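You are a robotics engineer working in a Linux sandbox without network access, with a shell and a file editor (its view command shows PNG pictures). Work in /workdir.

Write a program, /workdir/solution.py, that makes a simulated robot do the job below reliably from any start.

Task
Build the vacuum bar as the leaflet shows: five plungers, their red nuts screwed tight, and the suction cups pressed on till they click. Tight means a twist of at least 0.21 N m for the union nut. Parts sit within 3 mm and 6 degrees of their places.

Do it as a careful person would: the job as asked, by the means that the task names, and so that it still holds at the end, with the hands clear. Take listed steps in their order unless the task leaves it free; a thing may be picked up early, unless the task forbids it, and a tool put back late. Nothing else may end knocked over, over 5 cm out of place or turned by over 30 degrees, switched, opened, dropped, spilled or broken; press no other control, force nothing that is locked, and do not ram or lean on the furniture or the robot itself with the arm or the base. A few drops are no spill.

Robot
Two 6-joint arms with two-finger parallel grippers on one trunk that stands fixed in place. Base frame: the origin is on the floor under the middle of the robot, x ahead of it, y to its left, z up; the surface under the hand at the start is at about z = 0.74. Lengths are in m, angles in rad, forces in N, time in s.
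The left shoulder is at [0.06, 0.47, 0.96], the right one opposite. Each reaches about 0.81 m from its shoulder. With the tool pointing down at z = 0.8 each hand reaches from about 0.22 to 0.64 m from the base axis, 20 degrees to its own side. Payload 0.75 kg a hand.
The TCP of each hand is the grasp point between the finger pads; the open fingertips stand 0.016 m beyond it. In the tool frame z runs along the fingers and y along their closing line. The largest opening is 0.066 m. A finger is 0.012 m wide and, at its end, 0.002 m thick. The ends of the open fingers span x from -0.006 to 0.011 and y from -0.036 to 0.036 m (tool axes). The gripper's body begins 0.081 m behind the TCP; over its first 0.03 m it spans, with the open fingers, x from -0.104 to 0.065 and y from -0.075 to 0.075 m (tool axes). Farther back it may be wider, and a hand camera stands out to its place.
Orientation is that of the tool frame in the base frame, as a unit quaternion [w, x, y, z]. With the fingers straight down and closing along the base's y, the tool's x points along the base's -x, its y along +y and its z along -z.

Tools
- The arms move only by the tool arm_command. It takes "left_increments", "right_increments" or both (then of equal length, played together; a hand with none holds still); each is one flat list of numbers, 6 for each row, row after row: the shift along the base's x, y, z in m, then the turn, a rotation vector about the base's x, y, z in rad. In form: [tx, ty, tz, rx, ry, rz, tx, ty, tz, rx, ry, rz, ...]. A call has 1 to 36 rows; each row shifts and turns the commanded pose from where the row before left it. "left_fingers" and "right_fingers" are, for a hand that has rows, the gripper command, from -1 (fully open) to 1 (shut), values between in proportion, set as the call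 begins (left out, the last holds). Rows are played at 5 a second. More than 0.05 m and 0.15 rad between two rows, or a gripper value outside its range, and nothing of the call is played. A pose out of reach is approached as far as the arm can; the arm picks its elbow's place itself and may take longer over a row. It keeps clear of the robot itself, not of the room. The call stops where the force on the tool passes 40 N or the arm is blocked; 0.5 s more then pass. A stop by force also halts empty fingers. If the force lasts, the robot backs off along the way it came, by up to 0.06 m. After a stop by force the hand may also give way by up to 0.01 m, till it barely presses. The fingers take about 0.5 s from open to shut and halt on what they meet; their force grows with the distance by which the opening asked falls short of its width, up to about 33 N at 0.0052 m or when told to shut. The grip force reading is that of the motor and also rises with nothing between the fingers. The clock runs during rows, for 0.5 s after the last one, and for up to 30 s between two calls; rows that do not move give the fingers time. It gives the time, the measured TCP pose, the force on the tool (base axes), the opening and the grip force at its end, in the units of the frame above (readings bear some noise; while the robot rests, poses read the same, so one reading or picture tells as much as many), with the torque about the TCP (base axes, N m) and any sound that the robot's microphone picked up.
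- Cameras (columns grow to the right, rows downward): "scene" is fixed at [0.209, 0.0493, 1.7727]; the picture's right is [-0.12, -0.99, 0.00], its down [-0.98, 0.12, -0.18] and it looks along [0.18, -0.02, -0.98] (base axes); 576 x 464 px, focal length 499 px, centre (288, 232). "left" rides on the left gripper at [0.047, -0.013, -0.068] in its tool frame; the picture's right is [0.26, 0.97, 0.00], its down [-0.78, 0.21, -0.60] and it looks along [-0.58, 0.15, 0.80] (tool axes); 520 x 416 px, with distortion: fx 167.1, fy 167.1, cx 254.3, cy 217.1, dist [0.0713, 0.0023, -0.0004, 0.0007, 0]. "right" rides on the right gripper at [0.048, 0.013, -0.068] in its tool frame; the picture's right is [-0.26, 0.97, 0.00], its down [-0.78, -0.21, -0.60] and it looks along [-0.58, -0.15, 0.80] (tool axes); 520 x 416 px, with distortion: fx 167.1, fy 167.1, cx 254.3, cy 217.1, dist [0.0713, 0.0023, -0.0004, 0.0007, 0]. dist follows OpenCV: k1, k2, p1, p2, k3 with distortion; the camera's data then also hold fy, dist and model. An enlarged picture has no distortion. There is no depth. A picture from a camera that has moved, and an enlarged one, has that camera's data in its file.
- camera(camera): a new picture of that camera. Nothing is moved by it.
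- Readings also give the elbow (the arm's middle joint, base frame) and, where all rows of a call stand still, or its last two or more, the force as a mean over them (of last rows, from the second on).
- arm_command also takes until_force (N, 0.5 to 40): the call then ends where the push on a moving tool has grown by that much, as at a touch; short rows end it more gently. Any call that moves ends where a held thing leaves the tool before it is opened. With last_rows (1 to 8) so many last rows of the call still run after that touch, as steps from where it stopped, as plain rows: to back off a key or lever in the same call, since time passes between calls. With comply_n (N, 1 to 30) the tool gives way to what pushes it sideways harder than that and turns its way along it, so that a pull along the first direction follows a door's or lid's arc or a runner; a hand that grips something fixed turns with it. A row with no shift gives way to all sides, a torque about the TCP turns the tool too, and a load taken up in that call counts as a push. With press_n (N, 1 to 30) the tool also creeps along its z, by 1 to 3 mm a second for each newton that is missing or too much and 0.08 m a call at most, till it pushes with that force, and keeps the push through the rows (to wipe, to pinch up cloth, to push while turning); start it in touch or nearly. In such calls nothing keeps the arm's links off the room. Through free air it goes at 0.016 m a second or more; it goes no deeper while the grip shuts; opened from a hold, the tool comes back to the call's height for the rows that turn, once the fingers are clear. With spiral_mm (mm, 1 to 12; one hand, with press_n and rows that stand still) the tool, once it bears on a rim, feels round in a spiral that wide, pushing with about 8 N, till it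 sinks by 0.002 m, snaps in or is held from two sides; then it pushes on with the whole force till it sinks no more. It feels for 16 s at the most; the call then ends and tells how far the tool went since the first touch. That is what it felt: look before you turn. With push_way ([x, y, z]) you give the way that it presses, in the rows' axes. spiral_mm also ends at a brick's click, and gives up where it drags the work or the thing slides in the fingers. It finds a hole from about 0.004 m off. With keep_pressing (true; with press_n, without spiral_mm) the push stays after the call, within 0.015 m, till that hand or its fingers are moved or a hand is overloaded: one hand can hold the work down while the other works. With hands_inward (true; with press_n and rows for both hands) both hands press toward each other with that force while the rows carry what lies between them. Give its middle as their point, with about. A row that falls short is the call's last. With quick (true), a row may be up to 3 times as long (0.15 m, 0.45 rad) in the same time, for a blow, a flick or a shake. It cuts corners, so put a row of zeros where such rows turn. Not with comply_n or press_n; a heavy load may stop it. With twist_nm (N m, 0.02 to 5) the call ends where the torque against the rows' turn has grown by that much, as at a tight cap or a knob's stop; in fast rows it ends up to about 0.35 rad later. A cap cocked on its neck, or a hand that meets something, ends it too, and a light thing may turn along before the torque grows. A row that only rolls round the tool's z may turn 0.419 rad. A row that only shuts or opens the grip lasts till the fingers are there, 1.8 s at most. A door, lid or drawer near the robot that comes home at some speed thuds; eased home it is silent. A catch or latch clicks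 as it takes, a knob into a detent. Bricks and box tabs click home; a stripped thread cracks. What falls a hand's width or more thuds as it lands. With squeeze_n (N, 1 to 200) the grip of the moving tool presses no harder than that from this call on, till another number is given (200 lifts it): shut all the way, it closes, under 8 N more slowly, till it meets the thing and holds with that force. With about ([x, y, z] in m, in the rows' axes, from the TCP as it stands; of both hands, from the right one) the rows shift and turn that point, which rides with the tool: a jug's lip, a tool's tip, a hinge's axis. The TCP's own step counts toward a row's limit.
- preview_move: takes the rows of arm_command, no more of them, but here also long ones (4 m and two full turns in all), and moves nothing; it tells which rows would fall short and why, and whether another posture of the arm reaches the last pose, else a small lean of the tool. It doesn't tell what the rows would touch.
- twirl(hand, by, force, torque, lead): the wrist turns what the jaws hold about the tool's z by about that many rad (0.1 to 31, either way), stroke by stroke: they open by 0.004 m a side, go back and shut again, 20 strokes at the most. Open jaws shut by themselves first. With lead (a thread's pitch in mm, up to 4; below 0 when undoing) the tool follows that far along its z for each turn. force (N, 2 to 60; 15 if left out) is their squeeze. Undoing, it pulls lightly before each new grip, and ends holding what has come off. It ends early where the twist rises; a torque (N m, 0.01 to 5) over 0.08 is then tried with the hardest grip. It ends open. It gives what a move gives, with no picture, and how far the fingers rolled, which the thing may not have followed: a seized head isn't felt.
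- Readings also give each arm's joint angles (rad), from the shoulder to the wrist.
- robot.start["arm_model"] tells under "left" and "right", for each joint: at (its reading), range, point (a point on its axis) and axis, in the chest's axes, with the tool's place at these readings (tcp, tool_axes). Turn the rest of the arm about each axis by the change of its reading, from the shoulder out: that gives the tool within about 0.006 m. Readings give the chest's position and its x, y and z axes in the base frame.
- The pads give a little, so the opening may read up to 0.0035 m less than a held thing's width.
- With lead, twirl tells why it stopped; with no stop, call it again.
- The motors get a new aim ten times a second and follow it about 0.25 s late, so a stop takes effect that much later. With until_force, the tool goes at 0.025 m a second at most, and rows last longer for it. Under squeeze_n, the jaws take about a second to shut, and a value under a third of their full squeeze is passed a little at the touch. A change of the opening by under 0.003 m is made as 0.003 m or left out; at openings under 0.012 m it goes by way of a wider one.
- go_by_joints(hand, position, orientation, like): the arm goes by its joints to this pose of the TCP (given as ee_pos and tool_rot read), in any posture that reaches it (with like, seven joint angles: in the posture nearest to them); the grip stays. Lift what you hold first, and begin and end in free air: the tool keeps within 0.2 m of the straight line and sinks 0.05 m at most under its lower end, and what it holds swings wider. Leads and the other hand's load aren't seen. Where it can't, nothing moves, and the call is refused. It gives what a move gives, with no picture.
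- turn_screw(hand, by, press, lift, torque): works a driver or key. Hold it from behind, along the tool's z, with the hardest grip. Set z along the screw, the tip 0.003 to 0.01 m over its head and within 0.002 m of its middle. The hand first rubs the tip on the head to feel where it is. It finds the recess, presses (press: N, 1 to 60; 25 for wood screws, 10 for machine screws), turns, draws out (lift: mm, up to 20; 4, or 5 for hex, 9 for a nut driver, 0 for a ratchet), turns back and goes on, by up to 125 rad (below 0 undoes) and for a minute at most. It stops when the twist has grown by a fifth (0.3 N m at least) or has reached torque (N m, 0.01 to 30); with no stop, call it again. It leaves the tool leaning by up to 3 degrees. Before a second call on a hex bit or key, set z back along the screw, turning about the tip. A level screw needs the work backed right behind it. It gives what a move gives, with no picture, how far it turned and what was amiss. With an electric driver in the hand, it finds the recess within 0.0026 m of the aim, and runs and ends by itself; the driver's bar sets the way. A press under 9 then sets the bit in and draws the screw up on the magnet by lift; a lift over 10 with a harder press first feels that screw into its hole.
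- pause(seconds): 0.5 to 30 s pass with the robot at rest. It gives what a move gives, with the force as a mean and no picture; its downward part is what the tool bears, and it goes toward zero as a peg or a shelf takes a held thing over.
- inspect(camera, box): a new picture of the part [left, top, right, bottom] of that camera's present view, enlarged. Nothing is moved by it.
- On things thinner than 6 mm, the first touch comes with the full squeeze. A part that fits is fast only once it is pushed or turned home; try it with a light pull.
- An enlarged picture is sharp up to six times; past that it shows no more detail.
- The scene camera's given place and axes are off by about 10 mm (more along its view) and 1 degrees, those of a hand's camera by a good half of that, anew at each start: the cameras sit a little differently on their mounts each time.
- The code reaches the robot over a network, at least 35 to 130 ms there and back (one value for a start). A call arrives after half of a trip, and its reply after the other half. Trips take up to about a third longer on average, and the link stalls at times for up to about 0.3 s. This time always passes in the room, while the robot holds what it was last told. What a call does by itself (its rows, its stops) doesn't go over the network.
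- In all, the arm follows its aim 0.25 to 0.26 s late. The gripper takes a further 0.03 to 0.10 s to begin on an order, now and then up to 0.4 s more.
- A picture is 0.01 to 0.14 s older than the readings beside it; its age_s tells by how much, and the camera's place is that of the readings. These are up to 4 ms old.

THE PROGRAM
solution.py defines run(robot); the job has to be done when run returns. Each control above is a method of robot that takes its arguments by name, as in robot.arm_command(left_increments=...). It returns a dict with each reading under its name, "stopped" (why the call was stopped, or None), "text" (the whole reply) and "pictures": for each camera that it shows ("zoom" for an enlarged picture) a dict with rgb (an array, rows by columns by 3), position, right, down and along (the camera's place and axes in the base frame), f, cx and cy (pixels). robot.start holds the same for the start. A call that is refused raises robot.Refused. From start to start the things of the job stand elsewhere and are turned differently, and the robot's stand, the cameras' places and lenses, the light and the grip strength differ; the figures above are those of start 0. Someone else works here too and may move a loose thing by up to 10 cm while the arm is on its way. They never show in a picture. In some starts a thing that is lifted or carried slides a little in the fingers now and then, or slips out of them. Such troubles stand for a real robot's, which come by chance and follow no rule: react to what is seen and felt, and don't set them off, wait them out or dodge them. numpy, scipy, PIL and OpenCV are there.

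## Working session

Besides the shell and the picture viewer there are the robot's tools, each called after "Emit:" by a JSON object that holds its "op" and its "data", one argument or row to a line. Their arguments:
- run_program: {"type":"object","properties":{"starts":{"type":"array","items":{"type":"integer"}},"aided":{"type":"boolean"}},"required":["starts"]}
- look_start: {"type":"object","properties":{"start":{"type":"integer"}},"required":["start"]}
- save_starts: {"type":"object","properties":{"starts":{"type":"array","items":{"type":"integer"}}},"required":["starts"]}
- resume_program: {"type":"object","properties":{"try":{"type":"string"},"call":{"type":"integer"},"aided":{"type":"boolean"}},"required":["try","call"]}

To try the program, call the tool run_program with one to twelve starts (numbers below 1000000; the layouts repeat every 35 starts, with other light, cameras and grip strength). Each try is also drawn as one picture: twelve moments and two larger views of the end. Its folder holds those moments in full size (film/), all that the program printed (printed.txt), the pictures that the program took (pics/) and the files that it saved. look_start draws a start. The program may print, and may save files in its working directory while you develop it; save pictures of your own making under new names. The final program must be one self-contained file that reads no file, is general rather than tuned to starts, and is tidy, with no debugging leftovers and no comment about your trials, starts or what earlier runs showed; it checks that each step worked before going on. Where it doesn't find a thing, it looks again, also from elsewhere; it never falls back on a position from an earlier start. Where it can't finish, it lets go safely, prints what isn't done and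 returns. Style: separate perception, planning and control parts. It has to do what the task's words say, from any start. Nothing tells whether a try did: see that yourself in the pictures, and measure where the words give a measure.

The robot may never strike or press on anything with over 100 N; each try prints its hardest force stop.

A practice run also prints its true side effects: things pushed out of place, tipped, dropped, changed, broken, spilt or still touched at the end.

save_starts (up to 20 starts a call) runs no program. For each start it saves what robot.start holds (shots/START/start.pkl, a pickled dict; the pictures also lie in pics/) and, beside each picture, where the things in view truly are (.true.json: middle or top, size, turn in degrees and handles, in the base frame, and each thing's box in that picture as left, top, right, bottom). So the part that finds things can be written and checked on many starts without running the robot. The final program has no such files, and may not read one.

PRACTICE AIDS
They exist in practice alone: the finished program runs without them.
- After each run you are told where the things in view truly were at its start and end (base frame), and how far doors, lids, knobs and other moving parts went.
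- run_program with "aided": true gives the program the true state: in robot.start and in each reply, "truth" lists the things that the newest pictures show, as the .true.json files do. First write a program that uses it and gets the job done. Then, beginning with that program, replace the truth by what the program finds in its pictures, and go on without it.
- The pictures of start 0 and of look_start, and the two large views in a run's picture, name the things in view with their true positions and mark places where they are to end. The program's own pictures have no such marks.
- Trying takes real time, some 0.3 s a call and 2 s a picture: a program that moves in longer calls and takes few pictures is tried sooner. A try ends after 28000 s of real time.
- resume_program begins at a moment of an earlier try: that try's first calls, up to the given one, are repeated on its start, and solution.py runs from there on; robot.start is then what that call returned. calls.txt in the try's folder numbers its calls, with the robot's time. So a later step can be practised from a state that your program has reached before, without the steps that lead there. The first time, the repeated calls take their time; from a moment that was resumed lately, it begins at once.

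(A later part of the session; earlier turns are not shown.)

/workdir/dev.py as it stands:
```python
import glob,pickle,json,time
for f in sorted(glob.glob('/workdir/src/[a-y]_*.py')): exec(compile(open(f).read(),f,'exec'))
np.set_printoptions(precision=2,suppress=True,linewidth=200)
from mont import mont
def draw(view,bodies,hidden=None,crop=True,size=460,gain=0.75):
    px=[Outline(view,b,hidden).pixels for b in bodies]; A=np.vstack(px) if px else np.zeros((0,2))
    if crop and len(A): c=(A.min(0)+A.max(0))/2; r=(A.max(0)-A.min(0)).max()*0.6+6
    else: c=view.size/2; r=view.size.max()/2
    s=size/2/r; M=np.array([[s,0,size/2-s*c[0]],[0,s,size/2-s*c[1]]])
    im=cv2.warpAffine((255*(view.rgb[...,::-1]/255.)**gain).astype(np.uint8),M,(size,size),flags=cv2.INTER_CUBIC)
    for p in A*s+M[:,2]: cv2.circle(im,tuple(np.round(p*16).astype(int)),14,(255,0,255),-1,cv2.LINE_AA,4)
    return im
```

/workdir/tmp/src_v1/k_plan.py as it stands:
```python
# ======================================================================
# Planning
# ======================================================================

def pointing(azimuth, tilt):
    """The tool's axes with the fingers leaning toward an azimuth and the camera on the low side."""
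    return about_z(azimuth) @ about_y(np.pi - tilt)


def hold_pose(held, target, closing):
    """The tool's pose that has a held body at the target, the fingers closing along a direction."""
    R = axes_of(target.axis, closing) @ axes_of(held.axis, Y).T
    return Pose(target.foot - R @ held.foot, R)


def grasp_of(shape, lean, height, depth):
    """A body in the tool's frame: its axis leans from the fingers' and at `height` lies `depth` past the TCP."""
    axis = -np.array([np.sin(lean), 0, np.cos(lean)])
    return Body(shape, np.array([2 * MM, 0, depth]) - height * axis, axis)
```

```bash
cd /workdir && cat src/k_plan.py src/m_control.py
```

```text
# ======================================================================
# Planning: grasps and obstacles
# ======================================================================

HEADROOM = 0.15  # above the table: what the hand and its load keep to on their way
FINGER_ROOM = 16 * MM  # by which the fingers open wider than a part
PINCH = np.array([2.5, 0, 11.5]) * MM  # where the fingers take a part, in the tool's frame


def pointing(azimuth, tilt):
    """The tool's axes with the fingers leaning toward an azimuth and the camera on the low side."""
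    return about_z(azimuth) @ about_y(np.pi - tilt)


def grasp_of(shape, lean, pinch=PINCH):
    """A body in the tool's frame whose axis leans by some angle from the fingers'."""
    axis = -np.array([np.sin(lean), 0, np.cos(lean)])
    return Body(shape, pinch - shape.grip_height * axis, axis)


def lean_of(held):
    return float(np.arctan2(-held.axis[0], -held.axis[2]))


def hold_pose(held, target, closing):
    """The tool's pose that has a held body at the target, the fingers closing toward an azimuth."""
    R = axes_of(target.axis, heading(closing)) @ axes_of(held.axis, Y).T
    return Pose(target.foot - R @ held.foot, R)


def above_table(pose, table_z):
    """The pose, raised if the fingertips would touch the table."""
    tips = pose.out(np.vstack([finger_corners(0, side, back=0) for side in (-1, 1)]))
    return pose.shifted(max(table_z + 0.8 * MM - tips[:, 2].min(), 0) * UP)


def block(xs, ys, zs, spacing):
    """Points that fill a box, given in millimetres."""
    lines = [np.linspace(low, high, int(np.ceil((high - low) / spacing)) + 1) for low, high in (xs, ys, zs)]
    return np.array(list(itertools.product(*lines))) * MM


def hand_points(camera_y):
    return np.vstack([block((-24, 24), (-77, 77), (-105, -81), 12),  # the fingers' rail
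                      block((30, 63), (camera_y - 10, camera_y + 10), (-92, -81), 11),  # the camera's bracket
                      block((42, 60), (camera_y - 10, camera_y + 10), (-68, -68), 10),  # the camera
                      block((-104, -55), (-25, 25), (-140, -92), 13),  # the box opposite
                      block((-30, 30), (-30, 30), (-225, -105), 30)])


HAND_BODY = {"left": hand_points(-13), "right": hand_points(13)}


def finger_points(gap):
    points = np.vstack([block((max(-2 - 0.345 * back, -28), min(8 + 0.204 * back, 28)),
                              (0.09 * back, min(1.6 + 0.432 * back, 30)), (16 - back, 16 - back), 10)
                        for back in (0, 6, 12, 19, 27, 35, 44, 53, 62, 72, 84)]) + gap / 2 * Y
    return np.vstack([points, points * [1, -1, 1]])


class Obstacles:
    """How high things stand on the table, cell by cell."""
    CELL, CORNER, SIZE = 2 * MM, np.array([0.0, -0.66]), (450, 720)
    MARGINS = np.array([4, 6, 8, 12, 16]) * MM
    FLAT_THINGS = 20 * MM  # the height taken for whatever else covers the table

    def __init__(self, table_z, ground, bodies):
        self.table_z = table_z
        self.heights = ground.copy()
        circle = np.array([heading(turn) for turn in np.arange(12) * np.pi / 6])
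        for body in bodies:
            for radius, height in body.shape.rims:
                middle = body.point(height)
                self.raise_to(middle + radius * circle, middle[2] + radius * length(body.axis[:2]) - table_z)
        self.ceilings = [np.maximum(cv2.dilate(self.heights, disc(margin / self.CELL)) + 0.4 * margin,
                                    cv2.dilate(self.heights, disc(0.5 * margin / self.CELL)) + margin)
                         for margin in self.MARGINS]

    @classmethod
    def cells(cls, points):
        """The rows and columns of some points."""
        cells = np.clip(np.round((points[..., :2] - cls.CORNER) / cls.CELL), 0, np.subtract(cls.SIZE, 1)).astype(int)
        return cells[..., 0], cells[..., 1]

    @classmethod
    def grid(cls, z, stride=1):
        places = np.moveaxis(np.mgrid[:cls.SIZE[0]:stride, :cls.SIZE[1]:stride], 0, -1) * cls.CELL + cls.CORNER
        return np.dstack([places, np.full(places.shape[:2], z)])

    @classmethod
    def ground(cls, world):
        """The heights of the bar and of all that isn't a part; -1 where the table is bare."""
        coarse = cls.grid(world.table_z, 2)
        bare = np.zeros(coarse.shape[:2], bool)
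        for name, angles, mask in world.floor_views:
            camera = world.camera(name, angles)
            near = ~bare & (np.linalg.norm(coarse - camera.p, axis=-1) < 0.45)
            bare[near] = share_in(world.arms[name].wide_view, camera, mask, coarse[near][:, None]) > 0
        covered = np.uint8(~bare).repeat(2, 0).repeat(2, 1)
        covered &= cv2.dilate(cv2.erode(covered, disc(14 * MM / cls.CELL)), disc(20 * MM / cls.CELL))
        along, beyond, _ = np.moveaxis(world.bar_frame().into(cls.grid(0)) * [1, -1, 1], -1, 0)
        inward = cv2.distanceTransform(covered, cv2.DIST_L2, 3) * cls.CELL
        leaflet = (beyond > 0.15) * (np.abs(along) < 0.35) * np.clip(2.5 * (inward - 20 * MM), 0, 0.25)
        heights = np.where(covered, cls.FLAT_THINGS + leaflet * world.bar_known, -1)
        heights[(np.abs(np.abs(along) - 151 * MM) < 16 * MM) & (np.abs(beyond) < 46 * MM)] = cls.FLAT_THINGS
        heights[(np.abs(along) < 185 * MM) & (np.abs(beyond) < 21 * MM)] = BAR_TOP
        return heights.astype(np.float32)

    def raise_to(self, outline, height):
        rows, columns = self.cells(outline)
        patch = self.heights[rows.min():rows.max() + 1, columns.min():columns.max() + 1]
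        corners = np.int32(np.c_[columns - columns.min(), rows - rows.min()])
        inside = cv2.fillConvexPoly(np.zeros(patch.shape, np.uint8), corners, 1) > 0
        patch[inside] = np.maximum(patch[inside], height)

    def clearance(self, name, poses, gap):
        """The margin by which a hand, in each of an array of poses, clears everything."""
        points = np.vstack([HAND_BODY[name], finger_points(gap)]) @ np.swapaxes(poses.R, -1, -2) + poses.p[:, None]
        cells, levels = self.cells(points), points[..., 2] - self.table_z
        passed = np.sum([np.all(levels > ceiling[cells], 1) for ceiling in self.ceilings], 0)
        over_table = np.maximum(levels[:, :len(HAND_BODY[name])].min(1) - 5 * MM, 0)
        return np.minimum(np.r_[0, self.MARGINS][passed], over_table)

    def room(self):
        """Each cell's distance from the nearest thing or edge of the table."""
        return cv2.distanceTransform(np.uint8(self.heights < 0), cv2.DIST_L2, 3) * self.CELL


# ======================================================================
# Planning: which hand takes which part where
# ======================================================================

class Planner:
    """Weighs the ways of holding and carrying things."""
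    LEANS = np.arange(-180, 180, 5) * DEG
    CLOSINGS = np.arange(-180, 180, 5) * DEG
    MAX_TILT = 52 * DEG
    REGRASP = 6.0  # the cost of setting a part down on the way
    HOPELESS = 1e3

    def __init__(self, world):
        self.world = world
        self.mapped, self.heights = None, None
        self.unrest = 0.0  # chance in the costs, so that a way that failed isn't chosen for ever
        self.chance = np.random.default_rng(0)

    @property
    def ground(self):
        known = len(self.world.floor_views), tuple(np.round(self.world.state[self.world.bar] / [1, 1, 5] / MM))
        if known != self.mapped:
            self.mapped, self.heights = known, Obstacles.ground(self.world)
        return self.heights

    def obstacles(self, without=(), more=()):
        return Obstacles(self.world.table_z, self.ground, self.world.bodies(without) + list(more))

    def route(self, name, start, goal, held):
        """Joint angles that lead from above one pose to above another, over everything between."""
        arm = self.world.arms[name]
        ceiling = self.world.table_z + np.maximum(cv2.dilate(self.ground, disc(8)), HEADROOM)
        load = [held.foot, held.point(held.shape.height)] if held else []
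        points = np.vstack([HAND_BODY[name], finger_points(MAX_GAP / 2)] + load)

        def over(pose):
            outer = pose.out(points)
            return arm.within_reach(pose.shifted(max(np.max(ceiling[Obstacles.cells(outer)] - outer[:, 2]), 0) * UP))

        first, last = arm.angles(over(start)), arm.angles(over(goal))
        path = np.linspace(first, last, int(np.max(np.abs(last - first) / [1, 1, 1, 2, 2, 2]) / 0.068) + 2)
        for angles in itertools.chain(path[1:-1], path[1:-1]):
            angles[:3] = arm.angles(over(arm.pose(angles)))[:3]
        return path

    def closings(self, body):
        return azimuth_of(body.axis) + np.array([-0.5, 0.5]) * np.pi if body.lying else self.CLOSINGS

    def costs(self, name, body, obstacles, rise, leans=LEANS, pinch=PINCH):
        """The cost of holding a body, by lean and closing direction. The hand has to be able to rise from there."""
        arm, shape = self.world.arms[name], body.shape
        outer = np.array([axes_of(body.axis, heading(closing)) for closing in self.closings(body)])
        inner = np.array([axes_of(grasp_of(shape, lean).axis, Y).T for lean in leans])
        R = outer @ inner[:, None]
        poses = Pose(body.point(shape.grip_height) - R @ pinch, R)
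        angles = arm.angles(poses)
        readings = angles - self.world.offsets(name)
        span = np.maximum(*(np.linalg.norm(arm.stretch(poses.shifted(step * UP)), axis=-1) for step in (0, rise)))
        tilt = np.arccos(np.clip(-R[..., 2, 2], -1, 1))
        usable = ((tilt < self.MAX_TILT) & (span < arm.reach) & (span > 0.2)
                  & (readings[..., 4] > 0.35) & (np.abs(readings[..., 3]) < 1.9)
                  & np.all((readings > arm.limits[:, 0] + 0.12) & (readings < arm.limits[:, 1] - [0.12, 0.04, *[0.12] * 4]), -1))
        clearance = np.zeros(usable.shape)
        gap = shape.grip_width + FINGER_ROOM
        clearance[usable] = obstacles.clearance(name, Pose(poses.p[usable], R[usable]), gap)
        cost = ((tilt / (28 * DEG)) ** 2 * np.where(R[..., 2, 0] > 0, 2, 1)
                + 0.5 * readings[..., 3] ** 2 + 0.1 * readings[..., 5] ** 4 / 4
                + 5 * np.maximum(0.7 - readings[..., 4], 0) ** 2
                + np.maximum(1 + (span - arm.reach) / 0.025, 0) ** 2
                + 8 * (1 - clearance / Obstacles.MARGINS[-1]) ** 2
                + self.unrest * self.chance.random(usable.shape[0])[:, None])
        return np.where(clearance >= Obstacles.MARGINS[0], cost, np.inf)

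    def task(self, target):
        """For a loose part, a part to be fitted or a resting body: the body, its obstacles and the rise."""
        if isinstance(target, Body):
            return target, self.obstacles(), 0.04
        if isinstance(target, Part):
            return self.world.body(target), self.obstacles([target]), 0.04
        stack = self.world.stacks[target.number]
        top = max(fitting.level + fitting.shape.height for fitting in stack)
        return self.world.body(target), self.obstacles(stack), top - target.level + 0.015

    def table(self, body, obstacles, rise):
        """The least cost of holding a body, by hand and lean."""
        return np.array([self.costs(name, body, obstacles, rise).min(1) for name in HANDS])

    def closing(self, name, target, lean):
        """The best closing direction for a hand that holds the target at a lean."""
        body, obstacles, rise = self.task(target)
        costs = self.costs(name, body, obstacles, rise, [lean])[0]
        if np.isinf(costs.min()):
            raise Mishap(f"the {name} hand has no room for the {body.shape.name}")
        return self.closings(body)[costs.argmin()]

    def rests(self, shape, obstacles, lying):
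        """Some bodies at free places where a part could be set down."""
        room, places = obstacles.room(), Obstacles.grid(self.world.table_z)
        far = np.array([np.linalg.norm((places - arm.shoulder)[..., :2], axis=-1) for arm in self.world.arms.values()])
        spots = []
        for distances in (far.max(0), far[0], far[1]):
            merit = np.where(room > 32 * MM, 2 * np.minimum(room, 0.06) - np.abs(distances - 0.42), -np.inf)
            for _ in range(4):
                if np.isfinite(merit.max()):
                    spots.append(places[np.unravel_index(merit.argmax(), merit.shape)])
                    merit[np.linalg.norm(places - spots[-1], axis=-1) < 0.06] = -np.inf
        poses = [(UP, 0)] + [shape.on_side(azimuth) for azimuth in np.arange(0, 360, 30) * DEG if lying]
        return [Body(shape, spot + level * UP - shape.height / 2 * axis * [1, 1, 0], axis)
                for spot in spots for axis, level in poses]

    def nearest_rest(self, name, held):
        """The easiest place for a hand to get rid of what it holds."""
        obstacles = self.obstacles()
        rests = self.rests(held.shape, obstacles, lying=abs(lean_of(held)) > 45 * DEG)
        return min(rests, key=lambda body: self.costs(name, body, obstacles, 0.04, [lean_of(held)]).min())

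    def next_move(self, shape, stacks):
        """What to carry next: (hand's name, lean, part, the fitting it becomes or the body it rests as)."""
        parts, obstacles = self.world.parts(shape), self.obstacles()
        fittings = [stack[0].bearing(shape, shape.home) for stack in stacks]
        rests = self.rests(shape, obstacles, not all(self.world.body(part).upright for part in parts))
        targets = fittings + rests
        sources = np.array([self.table(*self.task(part)) for part in parts])
        tables = np.array([self.table(*self.task(fitting)) for fitting in fittings]
                          + [self.table(body, obstacles, 0.04) for body in rests])
        steps = np.array([(table + tables).min((1, 2)) for table in tables[len(fittings):]]).reshape(-1, len(targets))
        onward = np.full((len(targets), len(fittings)), np.inf)  # from each target on to each socket
        np.fill_diagonal(onward, 0)
        for _ in range(3):
            onward[len(fittings):] = self.REGRASP + (steps[..., None] + onward).min(1)
        ways = (sources[:, None] + tables).min((2, 3))[..., None] + onward  # by part, first target and socket
        totals = np.minimum(ways.min(1), self.HOPELESS)
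        pairs = [pair for pair in zip(*linear_sum_assignment(totals)) if totals[pair] < self.HOPELESS]
        if not pairs:
            raise Mishap(f"no {shape.name} can be brought to a free socket")
        part, socket = max(pairs, key=lambda pair: tables[pair[1]].min() - 0.3 * sources[pair[0]].min())
        target = ways[part, :, socket].argmin()
        hand, lean = np.unravel_index((sources[part] + tables[target]).argmin(), tables[target].shape)
        return HANDS[hand], self.LEANS[lean], parts[part], targets[target]

    def early_move(self):
        """Like next_move, for a part that the things on the bar would later put out of reach. None if there is none."""
        world = self.world
        fittings = [stack[0].bearing(shape, shape.home) for stack in world.stacks for shape in (PLUNGER, NUT, CUP)]
        finished = [world.body(fitting) for fitting in fittings]
        for part in world.parts(NUT) + world.parts(CUP):
            body = world.body(part)
            later = self.table(body, self.obstacles([part], finished), 0.04).min()
            if later < self.REGRASP:
                continue
            now, obstacles = self.table(*self.task(part)), self.obstacles(more=finished)
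            rests = self.rests(part.shape, obstacles, not body.upright)
            ways = np.array([now + self.table(rest, obstacles, 0.04) for rest in rests])
            if rests and ways.min() < later - 1:
                rest, hand, lean = np.unravel_index(ways.argmin(), ways.shape)
                return HANDS[hand], self.LEANS[lean], part, rests[rest]
        return None

    def strokes(self, nut):
        """How to screw a nut down: (hand's name, grasp, the closing directions of one stroke)."""
        stack = self.world.stacks[nut.number]
        body, obstacles = self.world.body(nut.bearing(NUT, NUT.home)), self.obstacles(stack)
        best = 0, None
        for name, lean in itertools.product(HANDS, np.arange(0, 51, 5) * DEG):
            pinch = PINCH if lean else PINCH * [0.3, 1, 1]
            usable = np.isfinite(self.costs(name, body, obstacles, 0.02, [lean], pinch)[0])
            for last in np.flatnonzero(usable & ~np.roll(usable, 1)):
                count = np.roll(usable, -last).argmin()
                merit = (count - 1) * (1 - lean / (100 * DEG))
                if merit > best[0]:
                    closings = self.CLOSINGS[last] + np.arange(count)[::-1] * (self.CLOSINGS[1] - self.CLOSINGS[0])
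                    best = merit, (name, grasp_of(NUT, lean, pinch), closings)
        if best[1] is None:
            raise Mishap("no hand can turn the nut")
        return best[1]


# ======================================================================
# Control: one arm
# ======================================================================

class Hand:
    """Moves one arm. The poses that it takes and tells are true ones, as the world has them.

    The soft joints trail the pose that they are told, the aim. The hand learns by how much
    they do so when the tool comes down, and adds what friction takes on a rise or a swing.
    A lag is a shift and a turn in the arm's own axes: outward, sideways, up.
    """
    RISE_LAG = np.array([2.8 * MM, 0, 17 * MM, 0, -0.036, 0])
    SWING_LAG = 0.003
    ROWS_PER_CALL = 36

    def __init__(self, robot, world, name):
        self.robot, self.world, self.name = robot, world, name
        self.arm = world.arms[name]
        self.reply = robot.start
        self.aim, self.aim_known = self.arm.pose(self.angles), True
        self.lag = np.array([1.6 * MM, 0, -3.5 * MM, 0.015 * self.arm.side, 0, 0])
        self.rising, self.swing, self.came_down = False, 0.0, False
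        self.held = None  # the body in the fingers, in the tool's frame

    # ---- readings

    def reading(self, key):
        return np.array(self.reply[f"{self.name}_{key}"])

    @property
    def angles(self):
        return self.reading("joint angles")[Arm.JOINTS] * self.arm.mirror

    @property
    def motors(self):
        """The joint readings, less their rounding as far as the camera has shown it."""
        return self.angles + self.world.rounding(self.name)

    @property
    def gap(self):
        return float(self.reading("finger_gap"))

    @property
    def pose(self):
        return self.world.tool(self.name, self.angles)

    @property
    def camera(self):
        return self.world.camera(self.name, self.angles)

    @property
    def twist(self):
        """The torque with which the fingers turn something clockwise about the upright."""
        fingers = self.pose.R[:, 2]
        return float(self.reading("wrist_torque") @ fingers / fingers[2])

    def heard(self, *sounds):
        return any(sound in str(self.reply.get("heard", "")) for sound in sounds)

    def miss(self, pose, point=PINCH):
        """How far to the side a point of the tool is from where a pose would have it."""
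        return length((pose.out(point) - self.pose.out(point))[:2])

    # ---- the aim

    def aim_for(self, motors):
        """The aim that brings the motors to some angles."""
        axes, lag = about_z(motors[0]), self.lag + self.rising * self.RISE_LAG
        pose = self.arm.pose(motors + self.swing * np.eye(6)[0])
        return self.arm.within_reach(Pose(pose.p + axes @ lag[:3], rot(axes @ lag[3:]) @ pose.R), 4 * MM)

    def learn(self):
        """After a free descent, corrects the lag by what came of it, or else finds a lost aim again."""
        if self.came_down:
            expected = self.aim_for(self.motors)
            if self.aim_known:
                self.lag += 0.7 * np.ravel(expected.step_to(self.aim).reshape(2, 3) @ about_z(self.motors[0]))
            else:
                self.aim, self.aim_known = expected, True
        self.came_down = False

    def command(self, rows, gap=None, **options):
        options[f"{self.name}_increments"] = [float(value) for value in np.ravel(rows)]
        if gap is not None:
            options[f"{self.name}_fingers"] = float(np.clip(1 - 2 * gap / MAX_GAP, -1, 1))
        before, self.reply = self.angles, self.robot.arm_command(**options)
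        self.world.note_move(self.name, self.angles - before)

    def send(self, rows, **options):
        """Plays rows. False if they ended early: at the twist that was asked for, or for want of reach."""
        for first in range(0, len(rows), self.ROWS_PER_CALL):
            self.command(rows[first:first + self.ROWS_PER_CALL], **options)
            stopped = self.reply["stopped"]
            if stopped or "out of reach" in self.reply["text"]:
                self.aim, self.aim_known = self.arm.pose(self.angles), False
                if stopped and "torque grew" not in stopped:
                    raise Mishap(f"the {self.name} arm stopped: {stopped}")
                return False
        for row in rows:
            self.aim = Pose(self.aim.p + row[:3], rot(row[3:]) @ self.aim.R)
        return True

    # ---- moves

    def grip(self, gap, rest=3, **options):
        self.learn()
        self.send(np.zeros((rest, 6)), gap=gap, **options)

    def roll(self, angle, **options):
        """Turns the tool about its own axis, by the last joint alone."""
        self.learn()
        count = int(abs(angle) / 0.41) + 1
        return self.send([np.r_[0, 0, 0, self.aim.R[:, 2] * angle / count]] * count, **options)

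    def play(self, path, rest=0, push=None, **options):
        """Follows a path of true joint angles. With a push (newtons, downward) it is to touch something."""
        self.learn()
        steps = [self.motors] + [angles - self.world.bias(self.name, angles) for angles in path]
        strain = self.arm.strain(steps[-1], -(push or 0) * UP)
        aim, rows, drop = self.aim, [], 0.0
        for before, after in zip(steps, steps[1:]):
            shift = self.arm.pose(after).p - self.arm.pose(before).p
            if shift[2] > 2 * MM or length(shift[:2]) > 15 * MM:
                self.rising, drop = True, 0.0
            elif shift[2] < -0.5 * MM:
                self.rising, drop = False, drop - shift[2]
            self.swing = np.clip(self.swing + 8 * (after[0] - before[0]), -self.SWING_LAG, self.SWING_LAG)
            last, aim = aim, self.aim_for(after + strain)
            step = last.step_to(aim)
            count = int(max(length(step[:3]) / 0.049, length(step[3:]) / 0.149)) + 1
            rows += [step / count] * count
        done = self.send(rows + [np.zeros(6)] * rest, **options)
        self.came_down = done and push is None and drop > 2 * MM
        return done

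    def line(self, start, goal, pace=0.03):
        """Joint angles along a straight way, at most `pace` apart, and closer toward the end."""
        step = start.step_to(goal)
        count = int(1.5 * max(length(step[:3]) / pace, length(step[3:]) / 0.11)) + 1
        shares = np.sin(np.linspace(0, np.pi / 2, count + 1)[1:])
        return [self.arm.angles(self.arm.within_reach(start.toward(goal, share))) for share in shares]

    def move(self, pose, pace=0.03, **options):
        """Goes straight up or down to a pose, making up for any small miss to the side at the outset."""
        start = pose.shifted((self.pose.p[2] - pose.p[2]) * UP)
        return self.play(self.line(start, pose, pace), **options)

    def settle(self, pose, tolerance):
        """Comes down to a pose, and does so again from a little higher if it ends too far to the side."""
        for again in (False, True, True):
            if again:
                self.move(pose.shifted(9 * MM * UP))
            self.move(pose, 0.01)
            if self.miss(pose) < tolerance:
                break
```

```bash
cd /workdir && cat src/p_skills.py src/z_job.py
```

```text
# ======================================================================
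# Control: the skills of one hand
# ======================================================================

class Worker:
    """One hand with its camera. Each skill checks its outcome, and raises Mishap if it failed."""
    FREE_TURN = 18.4  # radians: a little less than a nut turns before it bears on its seat
    SNUG, FIRM, TIGHT = 0.15, 0.27, 0.38  # N m as read, which includes the joint's friction
    CUP_SQUEEZE = 12  # newtons, which leave a cup round

    def __init__(self, robot, world, planner, name):
        self.world, self.planner, self.name = world, planner, name
        self.hand = Hand(robot, world, name)
        self.eye = Eye(robot, world, self.hand)
        self.side = self.hand.arm.side
        self.parked = False

    # ---- getting about

    def travel(self, goal, down=True, **options):
        """Goes up, across, and then, unless told not to, down to a pose."""
        hand, start = self.hand, self.hand.pose
        self.parked = False
        step = start.step_to(goal)
        if down and length(step[:2]) < 0.02 and length(step[3:]) < 0.1:
            hand.move(goal, **options)
            return
        route = self.planner.route(self.name, start, goal, hand.held)
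        path = hand.line(start, hand.arm.pose(route[0])) + list(route[1:])
        hand.play(path + hand.line(hand.arm.pose(route[-1]), goal) * down, rest=1, **options)

    def rise(self):
        self.travel(self.hand.pose, down=False)

    def park(self):
        if not self.parked:
            self.travel(Pose([0.3, self.side * 0.52, 1.05], pointing(0, 0.2)))
            self.parked = True

    def view_pose(self, x, y, azimuth, tilt, distance):
        """The pose that points at a spot of the table; y and the azimuth count toward the hand's own side."""
        R = pointing(self.side * azimuth * DEG, tilt * DEG)
        return self.hand.arm.within_reach(Pose([x, self.side * y, TABLE_Z] - distance * R[:, 2], R))

    # ---- taking and setting down

    def confirm(self, part):
        """Measures a loose part if it should show, and forgets it if it isn't there."""
        if self.eye.shows(part) and not self.eye.sight(part):
            self.world.loose.remove(part)
            raise Mishap(f"a {part.shape.name} isn't where it was")

    def pick(self, part, lean):
        world, hand, shape = self.world, self.hand, part.shape

        def goal(height=0.0):
            pose = hold_pose(grasp_of(shape, lean), world.body(part), closing)
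            return above_table(pose, world.table_z).shifted(height * UP)

        closing = self.planner.closing(self.name, part, lean)
        self.travel(goal(), down=False, gap=shape.grip_width + FINGER_ROOM)
        self.eye.scan()
        self.confirm(part)
        closing = self.planner.closing(self.name, part, lean)
        self.travel(goal(16 * MM))
        self.confirm(part)
        hand.settle(goal(), 2.2 * MM)
        hand.grip(0, rest=6 if shape is CUP else 3, squeeze_n=self.CUP_SQUEEZE if shape is CUP else 200)
        if not -10 * MM < hand.gap - shape.grip_width < 2 * MM:
            world.unsettle(part, 10 * MM)
            raise Mishap(f"the fingers missed a {shape.name}")
        hand.held = world.body(part).seen_from(hand.pose)
        world.loose.remove(part)
        self.rise()
        self.check_held()

    def holding(self):
        return self.hand.held is not None and self.hand.gap > self.hand.held.shape.grip_width / 2

    def check_grip(self):
        if not self.holding():
            raise Mishap(f"a {self.hand.held.shape.name} slipped out")

    def check_held(self):
        self.check_grip()
        self.eye.sight_held()

    def release(self):
        """Takes the load off the arm, and opens the fingers."""
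        hand = self.hand
        hand.move(hand.pose, push=0)
        hand.grip(min(hand.gap + FINGER_ROOM + 2 * MM, MAX_GAP), squeeze_n=200)
        hand.held = None

    def set_down(self, rest):
        """Leaves the held part on the table as a given body."""
        hand = self.hand

        def goal(height):
            return above_table(hold_pose(hand.held, rest, closing), self.world.table_z).shifted(height * UP)

        closing = self.planner.closing(self.name, rest, lean_of(hand.held))
        self.travel(goal(15 * MM))
        self.check_held()
        hand.move(goal(-1.5 * MM), 4 * MM, push=0)
        left = hand.held.placed_by(hand.pose)
        self.release()
        part = self.world.add_part(Body(rest.shape, np.r_[left.foot[:2], rest.foot[2]], rest.axis), 3 * MM)
        self.rise()
        self.confirm(part)

    # ---- fitting

    def level(self, fitting):
        """How high the held part's foot is above the bar."""
        return self.hand.pose.out(self.hand.held.foot)[2] - self.world.body(fitting).foot[2] + fitting.level

    def line_up(self, mark, goal, top):
        """Brings the held part down to just above a mark, correcting by what the camera sees. False if it is off."""
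        for height in (13 * MM, 4 * MM):
            self.hand.move(goal(top + height), 0.01)
            if not self.holding() or not self.eye.sight_both(mark):
                raise Mishap(f"lost sight of a {mark.shape.name} or of the part above it")
        return self.hand.miss(goal(top), self.hand.held.foot) < 2 * MM

    def fit(self, fitting):
        """Puts the held part on its socket."""
        world, hand, shape = self.world, self.hand, fitting.shape
        stack = world.stacks[fitting.number]
        mark = stack[:2][-1]
        top = mark.level + mark.shape.height

        def goal(level):
            return hold_pose(hand.held, world.body(fitting.bearing(shape, level)), closing)

        for _ in range(2):
            closing = self.planner.closing(self.name, fitting, lean_of(hand.held))
            self.travel(goal(top + 35 * MM))
            self.check_grip()
            if self.eye.sight_both(mark):
                break
            self.eye.scan(with_bar=True)
        else:
            raise Mishap("the bar isn't where it was")
        lower = {PLUNGER: self.lower_plunger, NUT: self.lower_nut, CUP: self.lower_cup}[shape]
        for _ in range(6):
            if self.line_up(mark, goal, top):
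                entered = lower(fitting, goal, top)
                world.unsettle(mark, 1 * MM)
                if entered:
                    break
        else:
            raise Mishap(f"a {shape.name} wouldn't go on")
        self.release()
        stack.append(fitting)
        self.check_seat(fitting)
        self.rise()

    def lower_plunger(self, fitting, goal, top):
        self.hand.move(goal(top - 8 * MM), 3 * MM, push=0)
        if self.level(fitting) > top - 4 * MM:
            return False
        self.hand.move(goal(PLUNGER.home), 5 * MM, push=1)
        return self.level(fitting) < PLUNGER.home + 5 * MM

    def lower_nut(self, fitting, goal, top):
        """Passes the plunger's tip, centres the nut once more for the sleeve, and goes on down to the thread."""
        hand, plunger = self.hand, self.world.stacks[fitting.number][1]
        hand.move(goal(top - 13 * MM), 5 * MM, push=0)
        if self.level(fitting) > top - 10.5 * MM:
            return False
        self.eye.sight_both(plunger)
        hand.move(goal(top - 26 * MM), 3 * MM, push=0)
        if self.level(fitting) > top - 22 * MM:
            return False
        fitting.level = NUT.home + 4.5 * MM
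        hand.move(goal(fitting.level), 6 * MM, push=0)
        return self.level(fitting) < fitting.level + 4 * MM

    def lower_cup(self, fitting, goal, top):
        self.hand.move(goal(top - 6 * MM), 2 * MM, push=0)
        return self.level(fitting) < top - 1.8 * MM and self.press_cup(goal)

    def press_cup(self, goal):
        """Pushes straight down, harder step by step, till the cup snaps home."""
        hand, trim = self.hand, np.zeros(3)
        hand.grip(0, rest=2, squeeze_n=200)
        for force in range(6, 28, 3):
            hand.move(goal(CUP.home).shifted(trim), push=force)
            if hand.heard("snap", "click"):
                return True
            trim += 0.6 * (goal(CUP.home).out(PINCH) - hand.pose.out(PINCH)) * [1, 1, 0]
        return False

    def check_seat(self, fitting):
        """Looks at how a part sits on its socket, and notes its level. Returns its tilt."""
        home = fitting.shape.home
        for _ in range(2):
            seat = self.eye.seat_of(fitting, home, home + (32 if fitting.shape is NUT else 8) * MM)
            if seat:
                if fitting.shape is NUT:
                    fitting.level = max(seat[0], home)
                return seat
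            self.hand.move(self.hand.pose.shifted(35 * MM * UP))
        return None

    # ---- screwing

    def tighten(self, nut, grasp, closings):
        """Screws a nut down, stroke by stroke, till the wrist feels it tight."""
        hand, gap = self.hand, NUT.grip_width + FINGER_ROOM - 3 * MM
        first, last = closings[0], closings[-1]

        def goal(closing, height=0.0):
            return hold_pose(grasp, self.world.body(nut), closing).shifted(height * UP)

        def turn(start, end, height=0.0, **options):
            if abs(lean_of(grasp)) < DEG:
                return hand.roll(start - end, **options)
            way = np.linspace(start, end, int(abs(end - start) / 0.135) + 2)[1:]
            return hand.play([hand.arm.angles(goal(closing, height)) for closing in way], push=0, **options)

        self.travel(goal(first, 12 * MM), gap=gap)
        twists = []  # those felt since the nut bears on its seat
        while nut.turned < 2 * self.FREE_TURN:
            if not self.check_seat(nut):
                raise Mishap("a nut isn't seen on its socket")
            hand.settle(goal(first), 1.5 * MM)
            hand.grip(0, squeeze_n=200)
            if abs(hand.gap - NUT.grip_width) > 3 * MM:
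                raise Mishap("the fingers missed a nut")
            closing = first
            while closing > last + 0.03 and not self.tight(twists):
                step = min(0.07 if twists else max(self.FREE_TURN - nut.turned, 0.3), closing - last)
                if turn(closing, closing - step, **({"twist_nm": 0.4} if step > 0.5 else {})):
                    closing, nut.turned = closing - step, nut.turned + step
                else:
                    closing, nut.turned = last, self.FREE_TURN
                twists.append(hand.twist)
                if nut.turned < self.FREE_TURN or np.mean(twists[-3:]) < self.SNUG:
                    twists.clear()
            hand.grip(gap)
            self.world.unsettle(nut, 1.5 * MM)
            if self.tight(twists):
                self.check_seat(nut)
                self.rise()
                return
            closing = (first + last) / 2 + wrap(azimuth_of(hand.pose.R[:, 1]) - (first + last) / 2)
            hand.move(goal(closing, 12 * MM))
            turn(closing, first, 12 * MM)
        raise Mishap("a nut doesn't get tight")

    def tight(self, twists):
        """Whether the twist has got high enough, or stays as high as the fingers can make it."""
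        return (len(twists) > 1 and np.mean(twists[-2:]) > self.TIGHT
                or len(twists) > 11 and np.mean(twists[-10:]) > self.FIRM)

    # ---- after a mishap

    def get_clear(self):
        """Lets go of anything that is fixed, and lifts the hand."""
        if not self.holding():
            self.hand.held = None
            if self.hand.gap < NUT.grip_width + 3 * MM and not self.parked:
                self.release()
        if not self.parked:
            self.rise()


# ======================================================================
# The job
# ======================================================================

class Job:
    """Follows the leaflet: all plungers, then all nuts, then all cups."""
    # (x, y, azimuth, tilt, distance) for either hand: the first ones for the survey, the others for searching
    VIEWS = [(0.53, 0.1, 0, 25, 0.32), (0.36, 0.1, -30, 10, 0.25), (0.62, 0.12, -35, 30, 0.27),
             (0.6, 0.33, -60, 25, 0.25), (0.38, 0.35, 30, 10, 0.25)]
    SEARCH_VIEWS = [(0.55, 0.5, 0, 10, 0.24), (0.42, 0.5, -70, 15, 0.24), (0.28, 0.28, -50, 0, 0.24),
                    (0.45, 0.25, 60, 0, 0.24), (0.3, 0.0, -90, 15, 0.24), (0.5, -0.05, -50, 35, 0.26),
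                    (0.68, 0.25, -20, 30, 0.26), (0.5, 0.42, 80, 10, 0.24)]
    MISHAPS_ALLOWED = 30

    def __init__(self, robot):
        self.world = World({name: Arm(robot.start, name) for name in HANDS})
        self.planner = Planner(self.world)
        self.workers = {name: Worker(robot, self.world, self.planner, name) for name in HANDS}
        self.tight = set()  # numbers of the sockets whose nuts are tight
        self.mishaps = 0

    def use(self, name):
        """The worker of that name, with the other one out of its way."""
        for worker in self.workers.values():
            if worker.name != name:
                worker.park()
        return self.workers[name]

    def survey(self):
        for name in HANDS:
            worker = self.use(name)
            for number, view in enumerate(self.VIEWS):
                worker.travel(worker.view_pose(*view))
                if number == 0:
                    worker.eye.calibrate()
                worker.eye.scan(with_bar=number == 0)

    def search(self, found):
        """Looks from one place after another, the nearest first, till a test is passed."""
        for worker in sorted(self.workers.values(), key=lambda worker: worker.parked):
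            views = [worker.view_pose(*view) for view in self.VIEWS + self.SEARCH_VIEWS]
            if not worker.parked and not found():
                worker.eye.scan(with_bar=True)
            while views and not found():
                self.use(worker.name)
                worker.travel(views.pop(np.argmin([length(view.p - worker.hand.pose.p) for view in views])))
                worker.eye.scan(with_bar=True)
        return found()

    def step(self):
        """Does the next thing that is to be done. False if nothing is left."""
        world = self.world
        if not self.search(lambda: world.bar_known):
            raise Unfinished("the bar isn't to be seen")
        for stack in world.stacks:
            if len(stack) == 3 and stack[2].number not in self.tight:
                name, grasp, closings = self.planner.strokes(stack[2])
                self.use(name).tighten(stack[2], grasp, closings)
                self.tight.add(stack[2].number)
                return True
        for count, shape in enumerate((PLUNGER, NUT, CUP), 1):
            stacks = [stack for stack in world.stacks if len(stack) == count]
            if stacks:
                self.carry(shape, stacks)
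                return True
        return False

    def carry(self, shape, stacks):
        if not self.search(lambda: not self.world.missing(shape)) and not self.world.parts(shape):
            raise Unfinished(f"a {shape.name} isn't to be seen")
        bare = all(len(stack) == 1 for stack in self.world.stacks)
        name, lean, part, target = bare and self.planner.early_move() or self.planner.next_move(shape, stacks)
        worker = self.use(name)
        worker.pick(part, lean)
        if isinstance(target, Fitting):
            worker.fit(target)
        else:
            worker.set_down(target)

    def recover(self):
        """Gets both hands clear and empty."""
        for worker in self.workers.values():
            worker.get_clear()
            if worker.hand.held:
                worker.set_down(self.planner.nearest_rest(worker.name, worker.hand.held))

    def build(self):
        self.survey()
        troubled = False
        while True:
            try:
                if troubled:
                    self.recover()
                troubled = False
                if not self.step():
                    return
                self.planner.unrest /= 2
            except Mishap as mishap:
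                print("Going on after:", mishap)
                troubled = True
                self.mishaps += 1
                self.planner.unrest += 1
                if self.mishaps > self.MISHAPS_ALLOWED:
                    raise Unfinished(mishap)

    def finish(self):
        self.recover()
        for worker in self.workers.values():
            worker.park()


def run(robot):
    job = Job(robot)
    try:
        job.build()
    except Unfinished as reason:
        print("Not done:", reason)
    job.finish()
```

```bash
cd /workdir && cat harness.py w.py py offline.py; ls; cat an_cmd.py | head -120
```

```text
# ---------------- development harness ----------------
import pickle, time, traceback, os, sys
np.set_printoptions(precision=1, suppress=True, linewidth=220, formatter={'float': lambda v: '%.1f' % v})
_LOG = open('out.txt', 'w')
CALLS = [0]
def log(*a):
    _LOG.write('[%d] ' % CALLS[0] + ' '.join(('%.2f' % v if isinstance(v, float) else str(v)) for v in a) + '\n'); _LOG.flush()
class Spy:
    def __init__(s, robot):
        s.robot = robot; s.start = robot.start; s.Refused = robot.Refused; s.f = open('log.pkl', 'wb'); s.truth = robot.start.get('truth')
        pickle.dump(('start', {}, robot.start), s.f)
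    def __getattr__(s, name):
        if name.startswith('__'): raise AttributeError(name)
        def call(**kw):
            r = getattr(s.robot, name)(**kw); CALLS[0] += 1
            q = dict(r); q['pictures'] = {c: {k: v for k, v in p.items() if k != 'rgb'} for c, p in r.get('pictures', {}).items()}
            pickle.dump((name, kw, q), s.f); s.f.flush()
            if r.get('truth'): s.truth = r['truth']
            return r
        return call
def overlay(view, bodies, hidden=None, size=300, text=''):
    px = [Outline(view, b, hidden).pixels for b in bodies]; A = np.vstack(px)
    if not len(A): return
    c = (A.min(0) + A.max(0)) / 2; r = (A.max(0) - A.min(0)).max() * 0.65 + 8
    s = size / 2 / r; M = np.array([[-s, 0, size / 2 + s * c[0]], [0, -s, size / 2 + s * c[1]]])
    im = cv2.warpAffine((255 * (view.rgb[..., ::-1] / 255.) ** 0.75).astype(np.uint8), M, (size, size), flags=cv2.INTER_CUBIC)
    for p in -A * s + M[:, 2]: cv2.circle(im, tuple(np.round(p * 16).astype(int)), 10, (255, 0, 255), -1, cv2.LINE_AA, 4)
    cv2.putText(im, text, (2, 12), 0, 0.42, (0, 255, 255), 1, cv2.LINE_AA)
    return im
_locate = locate
_N = [0]
def locate(view, guesses, reach, depth_spread, lean_spread=0.0, hidden=None, **kw):
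    fit = _locate(view, guesses, reach, depth_spread, lean_spread, hidden, **kw)
    if fit is not None and view.f > 200:
        _N[0] += 1
        im = overlay(view, [fit.body], hidden, text='%d %s %.2f %.2f' % (CALLS[0], fit.body.shape.name, fit.score, fit.share))
        if im is not None: cv2.imwrite('fit_%04d_%04d.jpg' % (CALLS[0], _N[0]), im)
    return fit
def show(hand, tag='', goal=None):
    r = hand.reply; P = hand.pose
    e = '' if goal is None else 'miss %s %s' % (P.step_to(goal)[:3] * 1000, P.step_to(goal)[3:] / DEG)
    log(tag, hand.name[0], 'p', P.p * 1000, e, 'F', hand.reading('contact_force'), 'Tz %.2f' % (hand.reading('wrist_torque') @ P.R[:, 2]), 'gap %.1f' % (hand.gap * 1000), 'gf', r[hand.name + '_finger_force'], r['stopped'] or '', *[k + '=' + str(v) for k, v in r.items() if not k.startswith(('left_', 'right_', 'chest', 'pictures', 'text', 'stopped', 'truth', 'left joints', 'right joints', 'arm_model'))])
class _Keep(pickle.Pickler):
    def persistent_id(s, o):
        if isinstance(o, Spy): return 'robot'
        if isinstance(o, Shape): return o.name
    def reducer_override(s, o):
        if isinstance(o, type) and globals().get(o.__name__) is o and o.__module__ == __name__: return (eval, ('__import__("builtins").SOL[%r]' % o.__name__,))
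        return NotImplemented
def checkpoint(obj, tag):
    with open('state_%d.pkl' % CALLS[0], 'wb') as f: _Keep(f).dump((CALLS[0], obj))
    log('CHECKPOINT', tag)
def restore(path, robot):
    import builtins; builtins.SOL = globals()
    u = pickle.Unpickler(open(path, 'rb'))
    class U(pickle.Unpickler):
        def persistent_load(s, k): return robot if k == 'robot' else {x.name: x for x in (PLUNGER, NUT, CUP, SOCKET)}[k]
    CALLS[0], obj = U(open(path, 'rb')).load()
    return obj
def guarded(f):
    def run(robot):
        try: f(Spy(robot))
        except Exception: log('CRASH', traceback.format_exc()); print('crash')
    return run
# ---------------- logging wrapper ----------------
import functools
def _fmt(v):
    if isinstance(v, Part): return 'Part(%s)' % v.shape.name
    if isinstance(v, Fitting): return 'Fit(%s,%d,%.1f)' % (v.shape.name, v.number, v.level * 1000)
    if isinstance(v, Body): return 'Body(%s,%s,%s)' % (v.shape.name, v.foot * 1000, (v.axis / DEG).round(1))
    if isinstance(v, Shape): return v.name
    if isinstance(v, Pose): return 'Pose(%s)' % (v.p * 1000)
    if isinstance(v, (float, np.floating)): return '%.4g' % v
    if isinstance(v, (tuple, list)): return '(' + ','.join(_fmt(x) for x in v[:6]) + ')'
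    if isinstance(v, np.ndarray): return 'arr%s' % (v.shape,) if v.size > 6 else str(v.round(3).tolist())
    if callable(v) or isinstance(v, View): return '.'
    return str(v)
DEPTH = [0]
def trace(cls, name, before=True, after=None):
    f = getattr(cls, name)
    @functools.wraps(f)
    def g(self, *a, **k):
        who = getattr(self, 'name', None) or getattr(getattr(self, 'hand', None), 'name', ' ')
        head = '  ' * DEPTH[0] + who[0] + '.' + name + _fmt(a)
        if before: log(head); DEPTH[0] += 1
        try: r = f(self, *a, **k)
        except Mishap as e:
            log(head, 'MISHAP', e); raise
        finally:
            if before: DEPTH[0] -= 1
        if not before or r is not None or after: log(head if not before else '  ' * DEPTH[0] + name, '->', _fmt(r), after(self, r, *a) if after else '')
        return r
    setattr(cls, name, g)
for _n in [n for n in vars(Worker) if n[0] != '_' and callable(getattr(Worker, n)) and n not in ('view_pose', 'holding', 'level', 'travel', 'rise', 'confirm', 'check_held', 'check_grip', 'tight')]: trace(Worker, _n)
for _n in ('next_move', 'early_move', 'strokes'): trace(Planner, _n, False)
for _n in ('search', 'recover'): trace(Job, _n, False)
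def _held(s, r, *a):
    h = s.hand.held
    return 'pinch %s axis %s' % ((h.point(h.shape.grip_height) - PINCH) * 1000, np.array([lean_of(h), h.axis[1]]) / DEG) + ' ' + SCORE[0] if h else ''
def _world(s, r, *a):
    w = s.world
    return '%s bar %s off %s tz %.1f' % (''.join(p.shape.name[0] for p in w.loose), w.state[w.bar] * [1000, 1000, 1 / DEG], w.offsets(s.hand.name) / DEG, w.table_z * 1000)
trace(Eye, 'sight_held', False, _held)
trace(Eye, 'scan', False, _world)
trace(Eye, 'calibrate', False, lambda s, r: s.world.state[s.world.slots[s.hand.name][12:15]] * 1000)
trace(Eye, 'adopt', False, lambda s, r, *a: _fmt(s.world.body(s.world.loose[-1])) + ' %.2f' % a[0].score)
trace(Eye, 'seat_of', False, lambda s, r, *a: SCORE[0])
_believable = Eye.believable
SCORE = ['']
def believable(self, fit, *a):
    SCORE[0] = '%.2f/%.2f' % (fit.score, fit.share) if fit else 'nofit'
    return _believable(self, fit, *a)
Eye.believable = believable
_sight = Eye.sight
def sight(self, thing, *a, **k):
    b = self.world.body(thing).foot - self.hand.pose.out(PINCH)
    r = _sight(self, thing, *a, **k)
    log('  ' * DEPTH[0] + 'sight', _fmt(thing), r, SCORE[0], 'rel', (self.world.body(thing).foot - self.hand.pose.out(PINCH)) * 1000, 'chg', (self.world.body(thing).foot - self.hand.pose.out(PINCH) - b) * 1000)
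    return r
Eye.sight = sight
_command = Hand.command
def command(self, rows, gap=None, **o):
    _command(self, rows, gap, **o); r = self.reply; P = self.pose
    log('  ' * DEPTH[0] + '.', self.name[0], 't%.0f n%d' % (r['t'], len(rows)), 'p', P.out(PINCH) * 1000, 'az %.0f' % (azimuth_of(P.R[:, 1]) / DEG), 'F', self.reading('contact_force'), 'T %.2f gap %.1f' % (self.twist, self.gap * 1000), r['stopped'] or '', r.get('heard') or '', 'lag', self.lag[:3] * 1000, 'REACH' if 'out of reach' in r['text'] else '', o or '')
Hand.command = command
_step = Job.step
def step(self):
    checkpoint(self, 't %.0f %s' % (max(w.hand.reply['t'] for w in self.workers.values()), [len(s) - 1 for s in self.world.stacks]))
    return _step(self)
Job.step = step
_run = run
RESUME = None
def _go(robot):
    if RESUME:
        job = restore(RESUME, robot)
        Job.survey = lambda self: None
        Job.__new__ = lambda cls, *a: job
        Job.__init__ = lambda self, *a: None
    _run(robot)
    log('END')
run = guarded(_go)
#!/bin/sh
cd /workdir; OMP_NUM_THREADS=1 PYTHONPATH=/workdir:$PYTHONPATH exec python3 "$@"
exec(open('/workdir/dev.py').read())
import os
def load(run):
    L=[]; f=open(f'/workdir/runs/{run}/log.pkl','rb')
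    while True:
        try: L.append(pickle.load(f))
        except EOFError: break
    return L
class Replay:
    """gives back logged pictures"""
    def __init__(s,run):
        s.run=run; s.L=load(run); s.start=s.L[0][2]
        files=sorted(glob.glob(f'/workdir/runs/{run}/pics/*.png'),key=lambda p:int(os.path.basename(p).split('_')[0])); files=[p for p in files if not os.path.basename(p).startswith('000')]
        idx=[i for i,l in enumerate(s.L) if i and l[2].get('pictures')]
        s.files=dict(zip(idx,files)); assert len(idx)==len(files),(len(idx),len(files))
    def view(s,i):
        p=dict(list(s.L[i][2]['pictures'].values())[0]); p['rgb']=cv2.imread(s.files[i])[...,::-1]; return View(p)
    def reply(s,i):
        while 'left_ee_pos' not in s.L[i][2]: i-=1
        return s.L[i][2]
__pycache__
an_bundle.py
an_cal.py
an_cmd.py
an_dims.py
an_dims2.py
an_e.py
an_e2.py
an_e3.py
an_e4.py
an_finger.py
an_fric.py
an_hand.py
an_j.py
an_j2.py
an_j3.py
an_j4.py
an_j5.py
an_pose.py
an_rect.py
an_stiff.py
an_tw.py
build.sh
dev.py
e1.py
e2.py
e3.py
e4.py
e5.py
explib.py
harness.py
kin.py
mont.py
offline.py
pics
plot.py
py
runs
shots
solution.py
src
start0
t2.py
t3.py
t4.py
t_plan.py
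tmp
w.py
x1.py
x2.py
x3.py
x3lib.py
x4.py
x5.py
x6.py
y1.py
exec(open('/workdir/offline.py').read())
import sys
def quat(q): return Rotation.from_quat(np.r_[q[1:],q[0]]).as_matrix()
def track(run):
    L=load(run); start=L[0][2]; out=[]
    arms={n:Arm(start,n) for n in HANDS}
    C={n:Pose(start[n+'_ee_pos'],about_y(np.pi)) for n in HANDS}
    for i,(name,kw,r) in enumerate(L):
        if name!='arm_command': continue
        n='left' if 'left_increments' in kw else 'right'; arm=arms[n]
        rows=np.round(np.reshape(kw[n+'_increments'],(-1,6)),4); C0=C[n]
        for row in rows: C[n]=Pose(C[n].p+row[:3],rot(row[3:])@C[n].R)
        M=Pose(r[n+'_ee_pos'],quat(r[n+'_tool_rot']))
        q=np.array(r[n+'_joint angles'])[Arm.JOINTS]*arm.mirror
        rad=unit((M.p-arm.shoulder)*[1,1,0]); B=np.array([rad,cross(UP,rad),UP])
        e=M.step_to(C[n]); reset=bool(r['stopped']) or 'out of reach' in r['text']
        out.append(dict(i=i,B=B,rad0=unit((start[n+'_ee_pos']-arm.shoulder)*[1,1,0]),n=n,rows=rows,q=q,e=np.r_[B@e[:3],B@e[3:]],step=B@(C[n].p-C0.p),last=B@rows[np.abs(rows).sum(1)>0][-1,:3] if rows.any() else np.zeros(3),dist=length((M.p-arm.shoulder)[:2]),span=length(arm.stretch(M)),eq=arm.angles(C[n])-q,kw={k:v for k,v in kw.items() if 'incr' not in k},reset=reset,r=r,F=B@r[n+'_contact_force'],M=M,C=C[n],arm=arm))
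        if reset: C[n]=M
    return out
if __name__=='__main__':
    np.set_printoptions(formatter={'float':lambda v:'%5.1f'%v})
    for s in track(sys.argv[1]):
        if int(sys.argv[2])<=s['i']<=int(sys.argv[3]):
            print(s['i'],s['n'][0],'%2d'%len(s['rows']),'sp %.0f'%(s['span']*1e3),'step',np.clip(s['step']*1e3,-99,99),'e',s['e']*1e3,'eq',(s['eq']*1e3).round().astype(int).tolist(),'G' if s['kw'] else '','RESET'*s['reset'])
```

```bash
cd /workdir && cat an_e4.py; ls runs/016_start4 | head -20; ls runs/016_start4 | wc -l; du -sh runs; df -h /workdir | tail -1; cat runs/016_start4/printed.txt | tail -20
```

```text
exec(open('/workdir/an_cmd.py').read().split("if __name__")[0])
np.set_printoptions(formatter={'float':lambda v:'%5.1f'%v})
S=[]
for run in ['014_start0','014_start7','016_start0','016_start4','016_start9','016_start3']:
    dead=set()
    for s in track(run):
        if s['reset']: dead.add(s['n'])
        if s['n'] in dead or s['i']>{'016_start9':410,'016_start3':520,'016_start0':220}.get(run,1e9): continue
        s['run']=run; S.append(s)
def states(band,anchor):
    st={}
    for s in S:
        k=s['run'],s['n']; arm=s['arm']; off=anchor[0]*s['rad0']+anchor[1]*UP
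        C=s['C'].shifted(off); P=[C]
        for row in s['rows'][::-1]: P.append(Pose(P[-1].p-row[:3],rot(-row[3:])@P[-1].R))
        Q=np.unwrap(arm.angles(Pose(np.array([p.p for p in P[::-1]]),np.array([p.R for p in P[::-1]]))),axis=0)
        l=st.get(k,np.zeros(6))
        for d in np.diff(Q,axis=0): l=np.clip(l+d,-band,band)
        st[k]=l; s['state']=l/band
band=np.array([2.8,18,7,3,3,2])*1e-3; anchor=np.array([0,.004])
W=np.array([1/1.2,1/1.2,1/2.5,1/4,1/6,1/4])
for it in range(3):
    states(band,anchor)
    free=[s for s in S if (s['r'][s['n']+'_finger_gap']>0.033 or s['M'].p[2]>0.865) and not s['kw'] and s['M'].p[2]<0.92]
    A=[]
    for s in free:
        t,pts,ax=s['arm'].chain(s['q']); B=s['B']; J=np.vstack([B@np.cross(ax,t.p-pts).T,B@ax.T]); ld=s['arm'].load(s['q'])
        A.append(np.c_[J*s['state'],(J*ld)[:,1:5],-np.r_[B@s['rad0'],0,0,0],-np.r_[0,0,1,0,0,0],(J*s['state']*np.abs(ld))[:,1:3]])
    A=np.array(A); E=np.array([s['e'] for s in free])*1e3
    for cols in (slice(0,12),slice(0,14)):
        w=np.ones(len(E))
        for _ in range(4):
            co=np.linalg.lstsq((A[:,:,cols]*W[:,None]*w[:,None,None]).reshape(len(E)*6,-1),(E*W*w[:,None]).ravel(),rcond=None)[0]; R=E-A[:,:,cols]@co
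            w=1/np.sqrt(1+((R*W)**2).sum(1)/10)
        dn=np.array([s['step'][2]<-0.008 and np.hypot(*s['step'][:2])<0.012 and s['last'][2]<0 for s in free]); st=np.array([len(s['rows'])>6 and abs(s['step'][2])<.004 and length(s['step'])<.03 for s in free])
        print('band',co[:6],'sag',co[6:10],'anchor',co[10:12],co[12:],'\n  res all',1.48*np.median(np.abs(R),0),'down',R[dn].mean(0),R[dn].std(0),'strokes',st.sum(),R[st].std(0))
        if cols.stop==12: band=np.maximum(co[:6],1)*1e-3; anchor=co[10:12]*1e-3
print('load',np.mean([s['arm'].load(s['q']) for s in free],0),np.std([s['arm'].load(s['q']) for s in free],0))
for run in sorted({s['run'] for s in free}):
    for n in HANDS:
        k=np.array([s['run']==run and s['n']==n for s in free])&dn
        if k.sum()>4: print(run,n,k.sum(),R[k].mean(0),R[k].std(0))
calls.txt
film
film.png
fit_0010_0001.jpg
fit_0010_0002.jpg
fit_0011_0003.jpg
fit_0011_0004.jpg
fit_0014_0005.jpg
fit_0014_0006.jpg
fit_0015_0007.jpg
fit_0015_0008.jpg
fit_0016_0009.jpg
fit_0016_0010.jpg
fit_0017_0011.jpg
fit_0017_0012.jpg
fit_0018_0013.jpg
fit_0018_0014.jpg
fit_0021_0015.jpg
fit_0021_0016.jpg
fit_0022_0017.jpg
423
3.5G	runs
/dev/vda        252G  4.9G   77G   7% /
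Going on after: a nut isn't where it was
Going on after: the bar isn't where it was
Going on after: lost sight of a plunger or of the part above it
Going on after: lost sight of a plunger or of the part above it
Going on after: lost sight of a plunger or of the part above it
```

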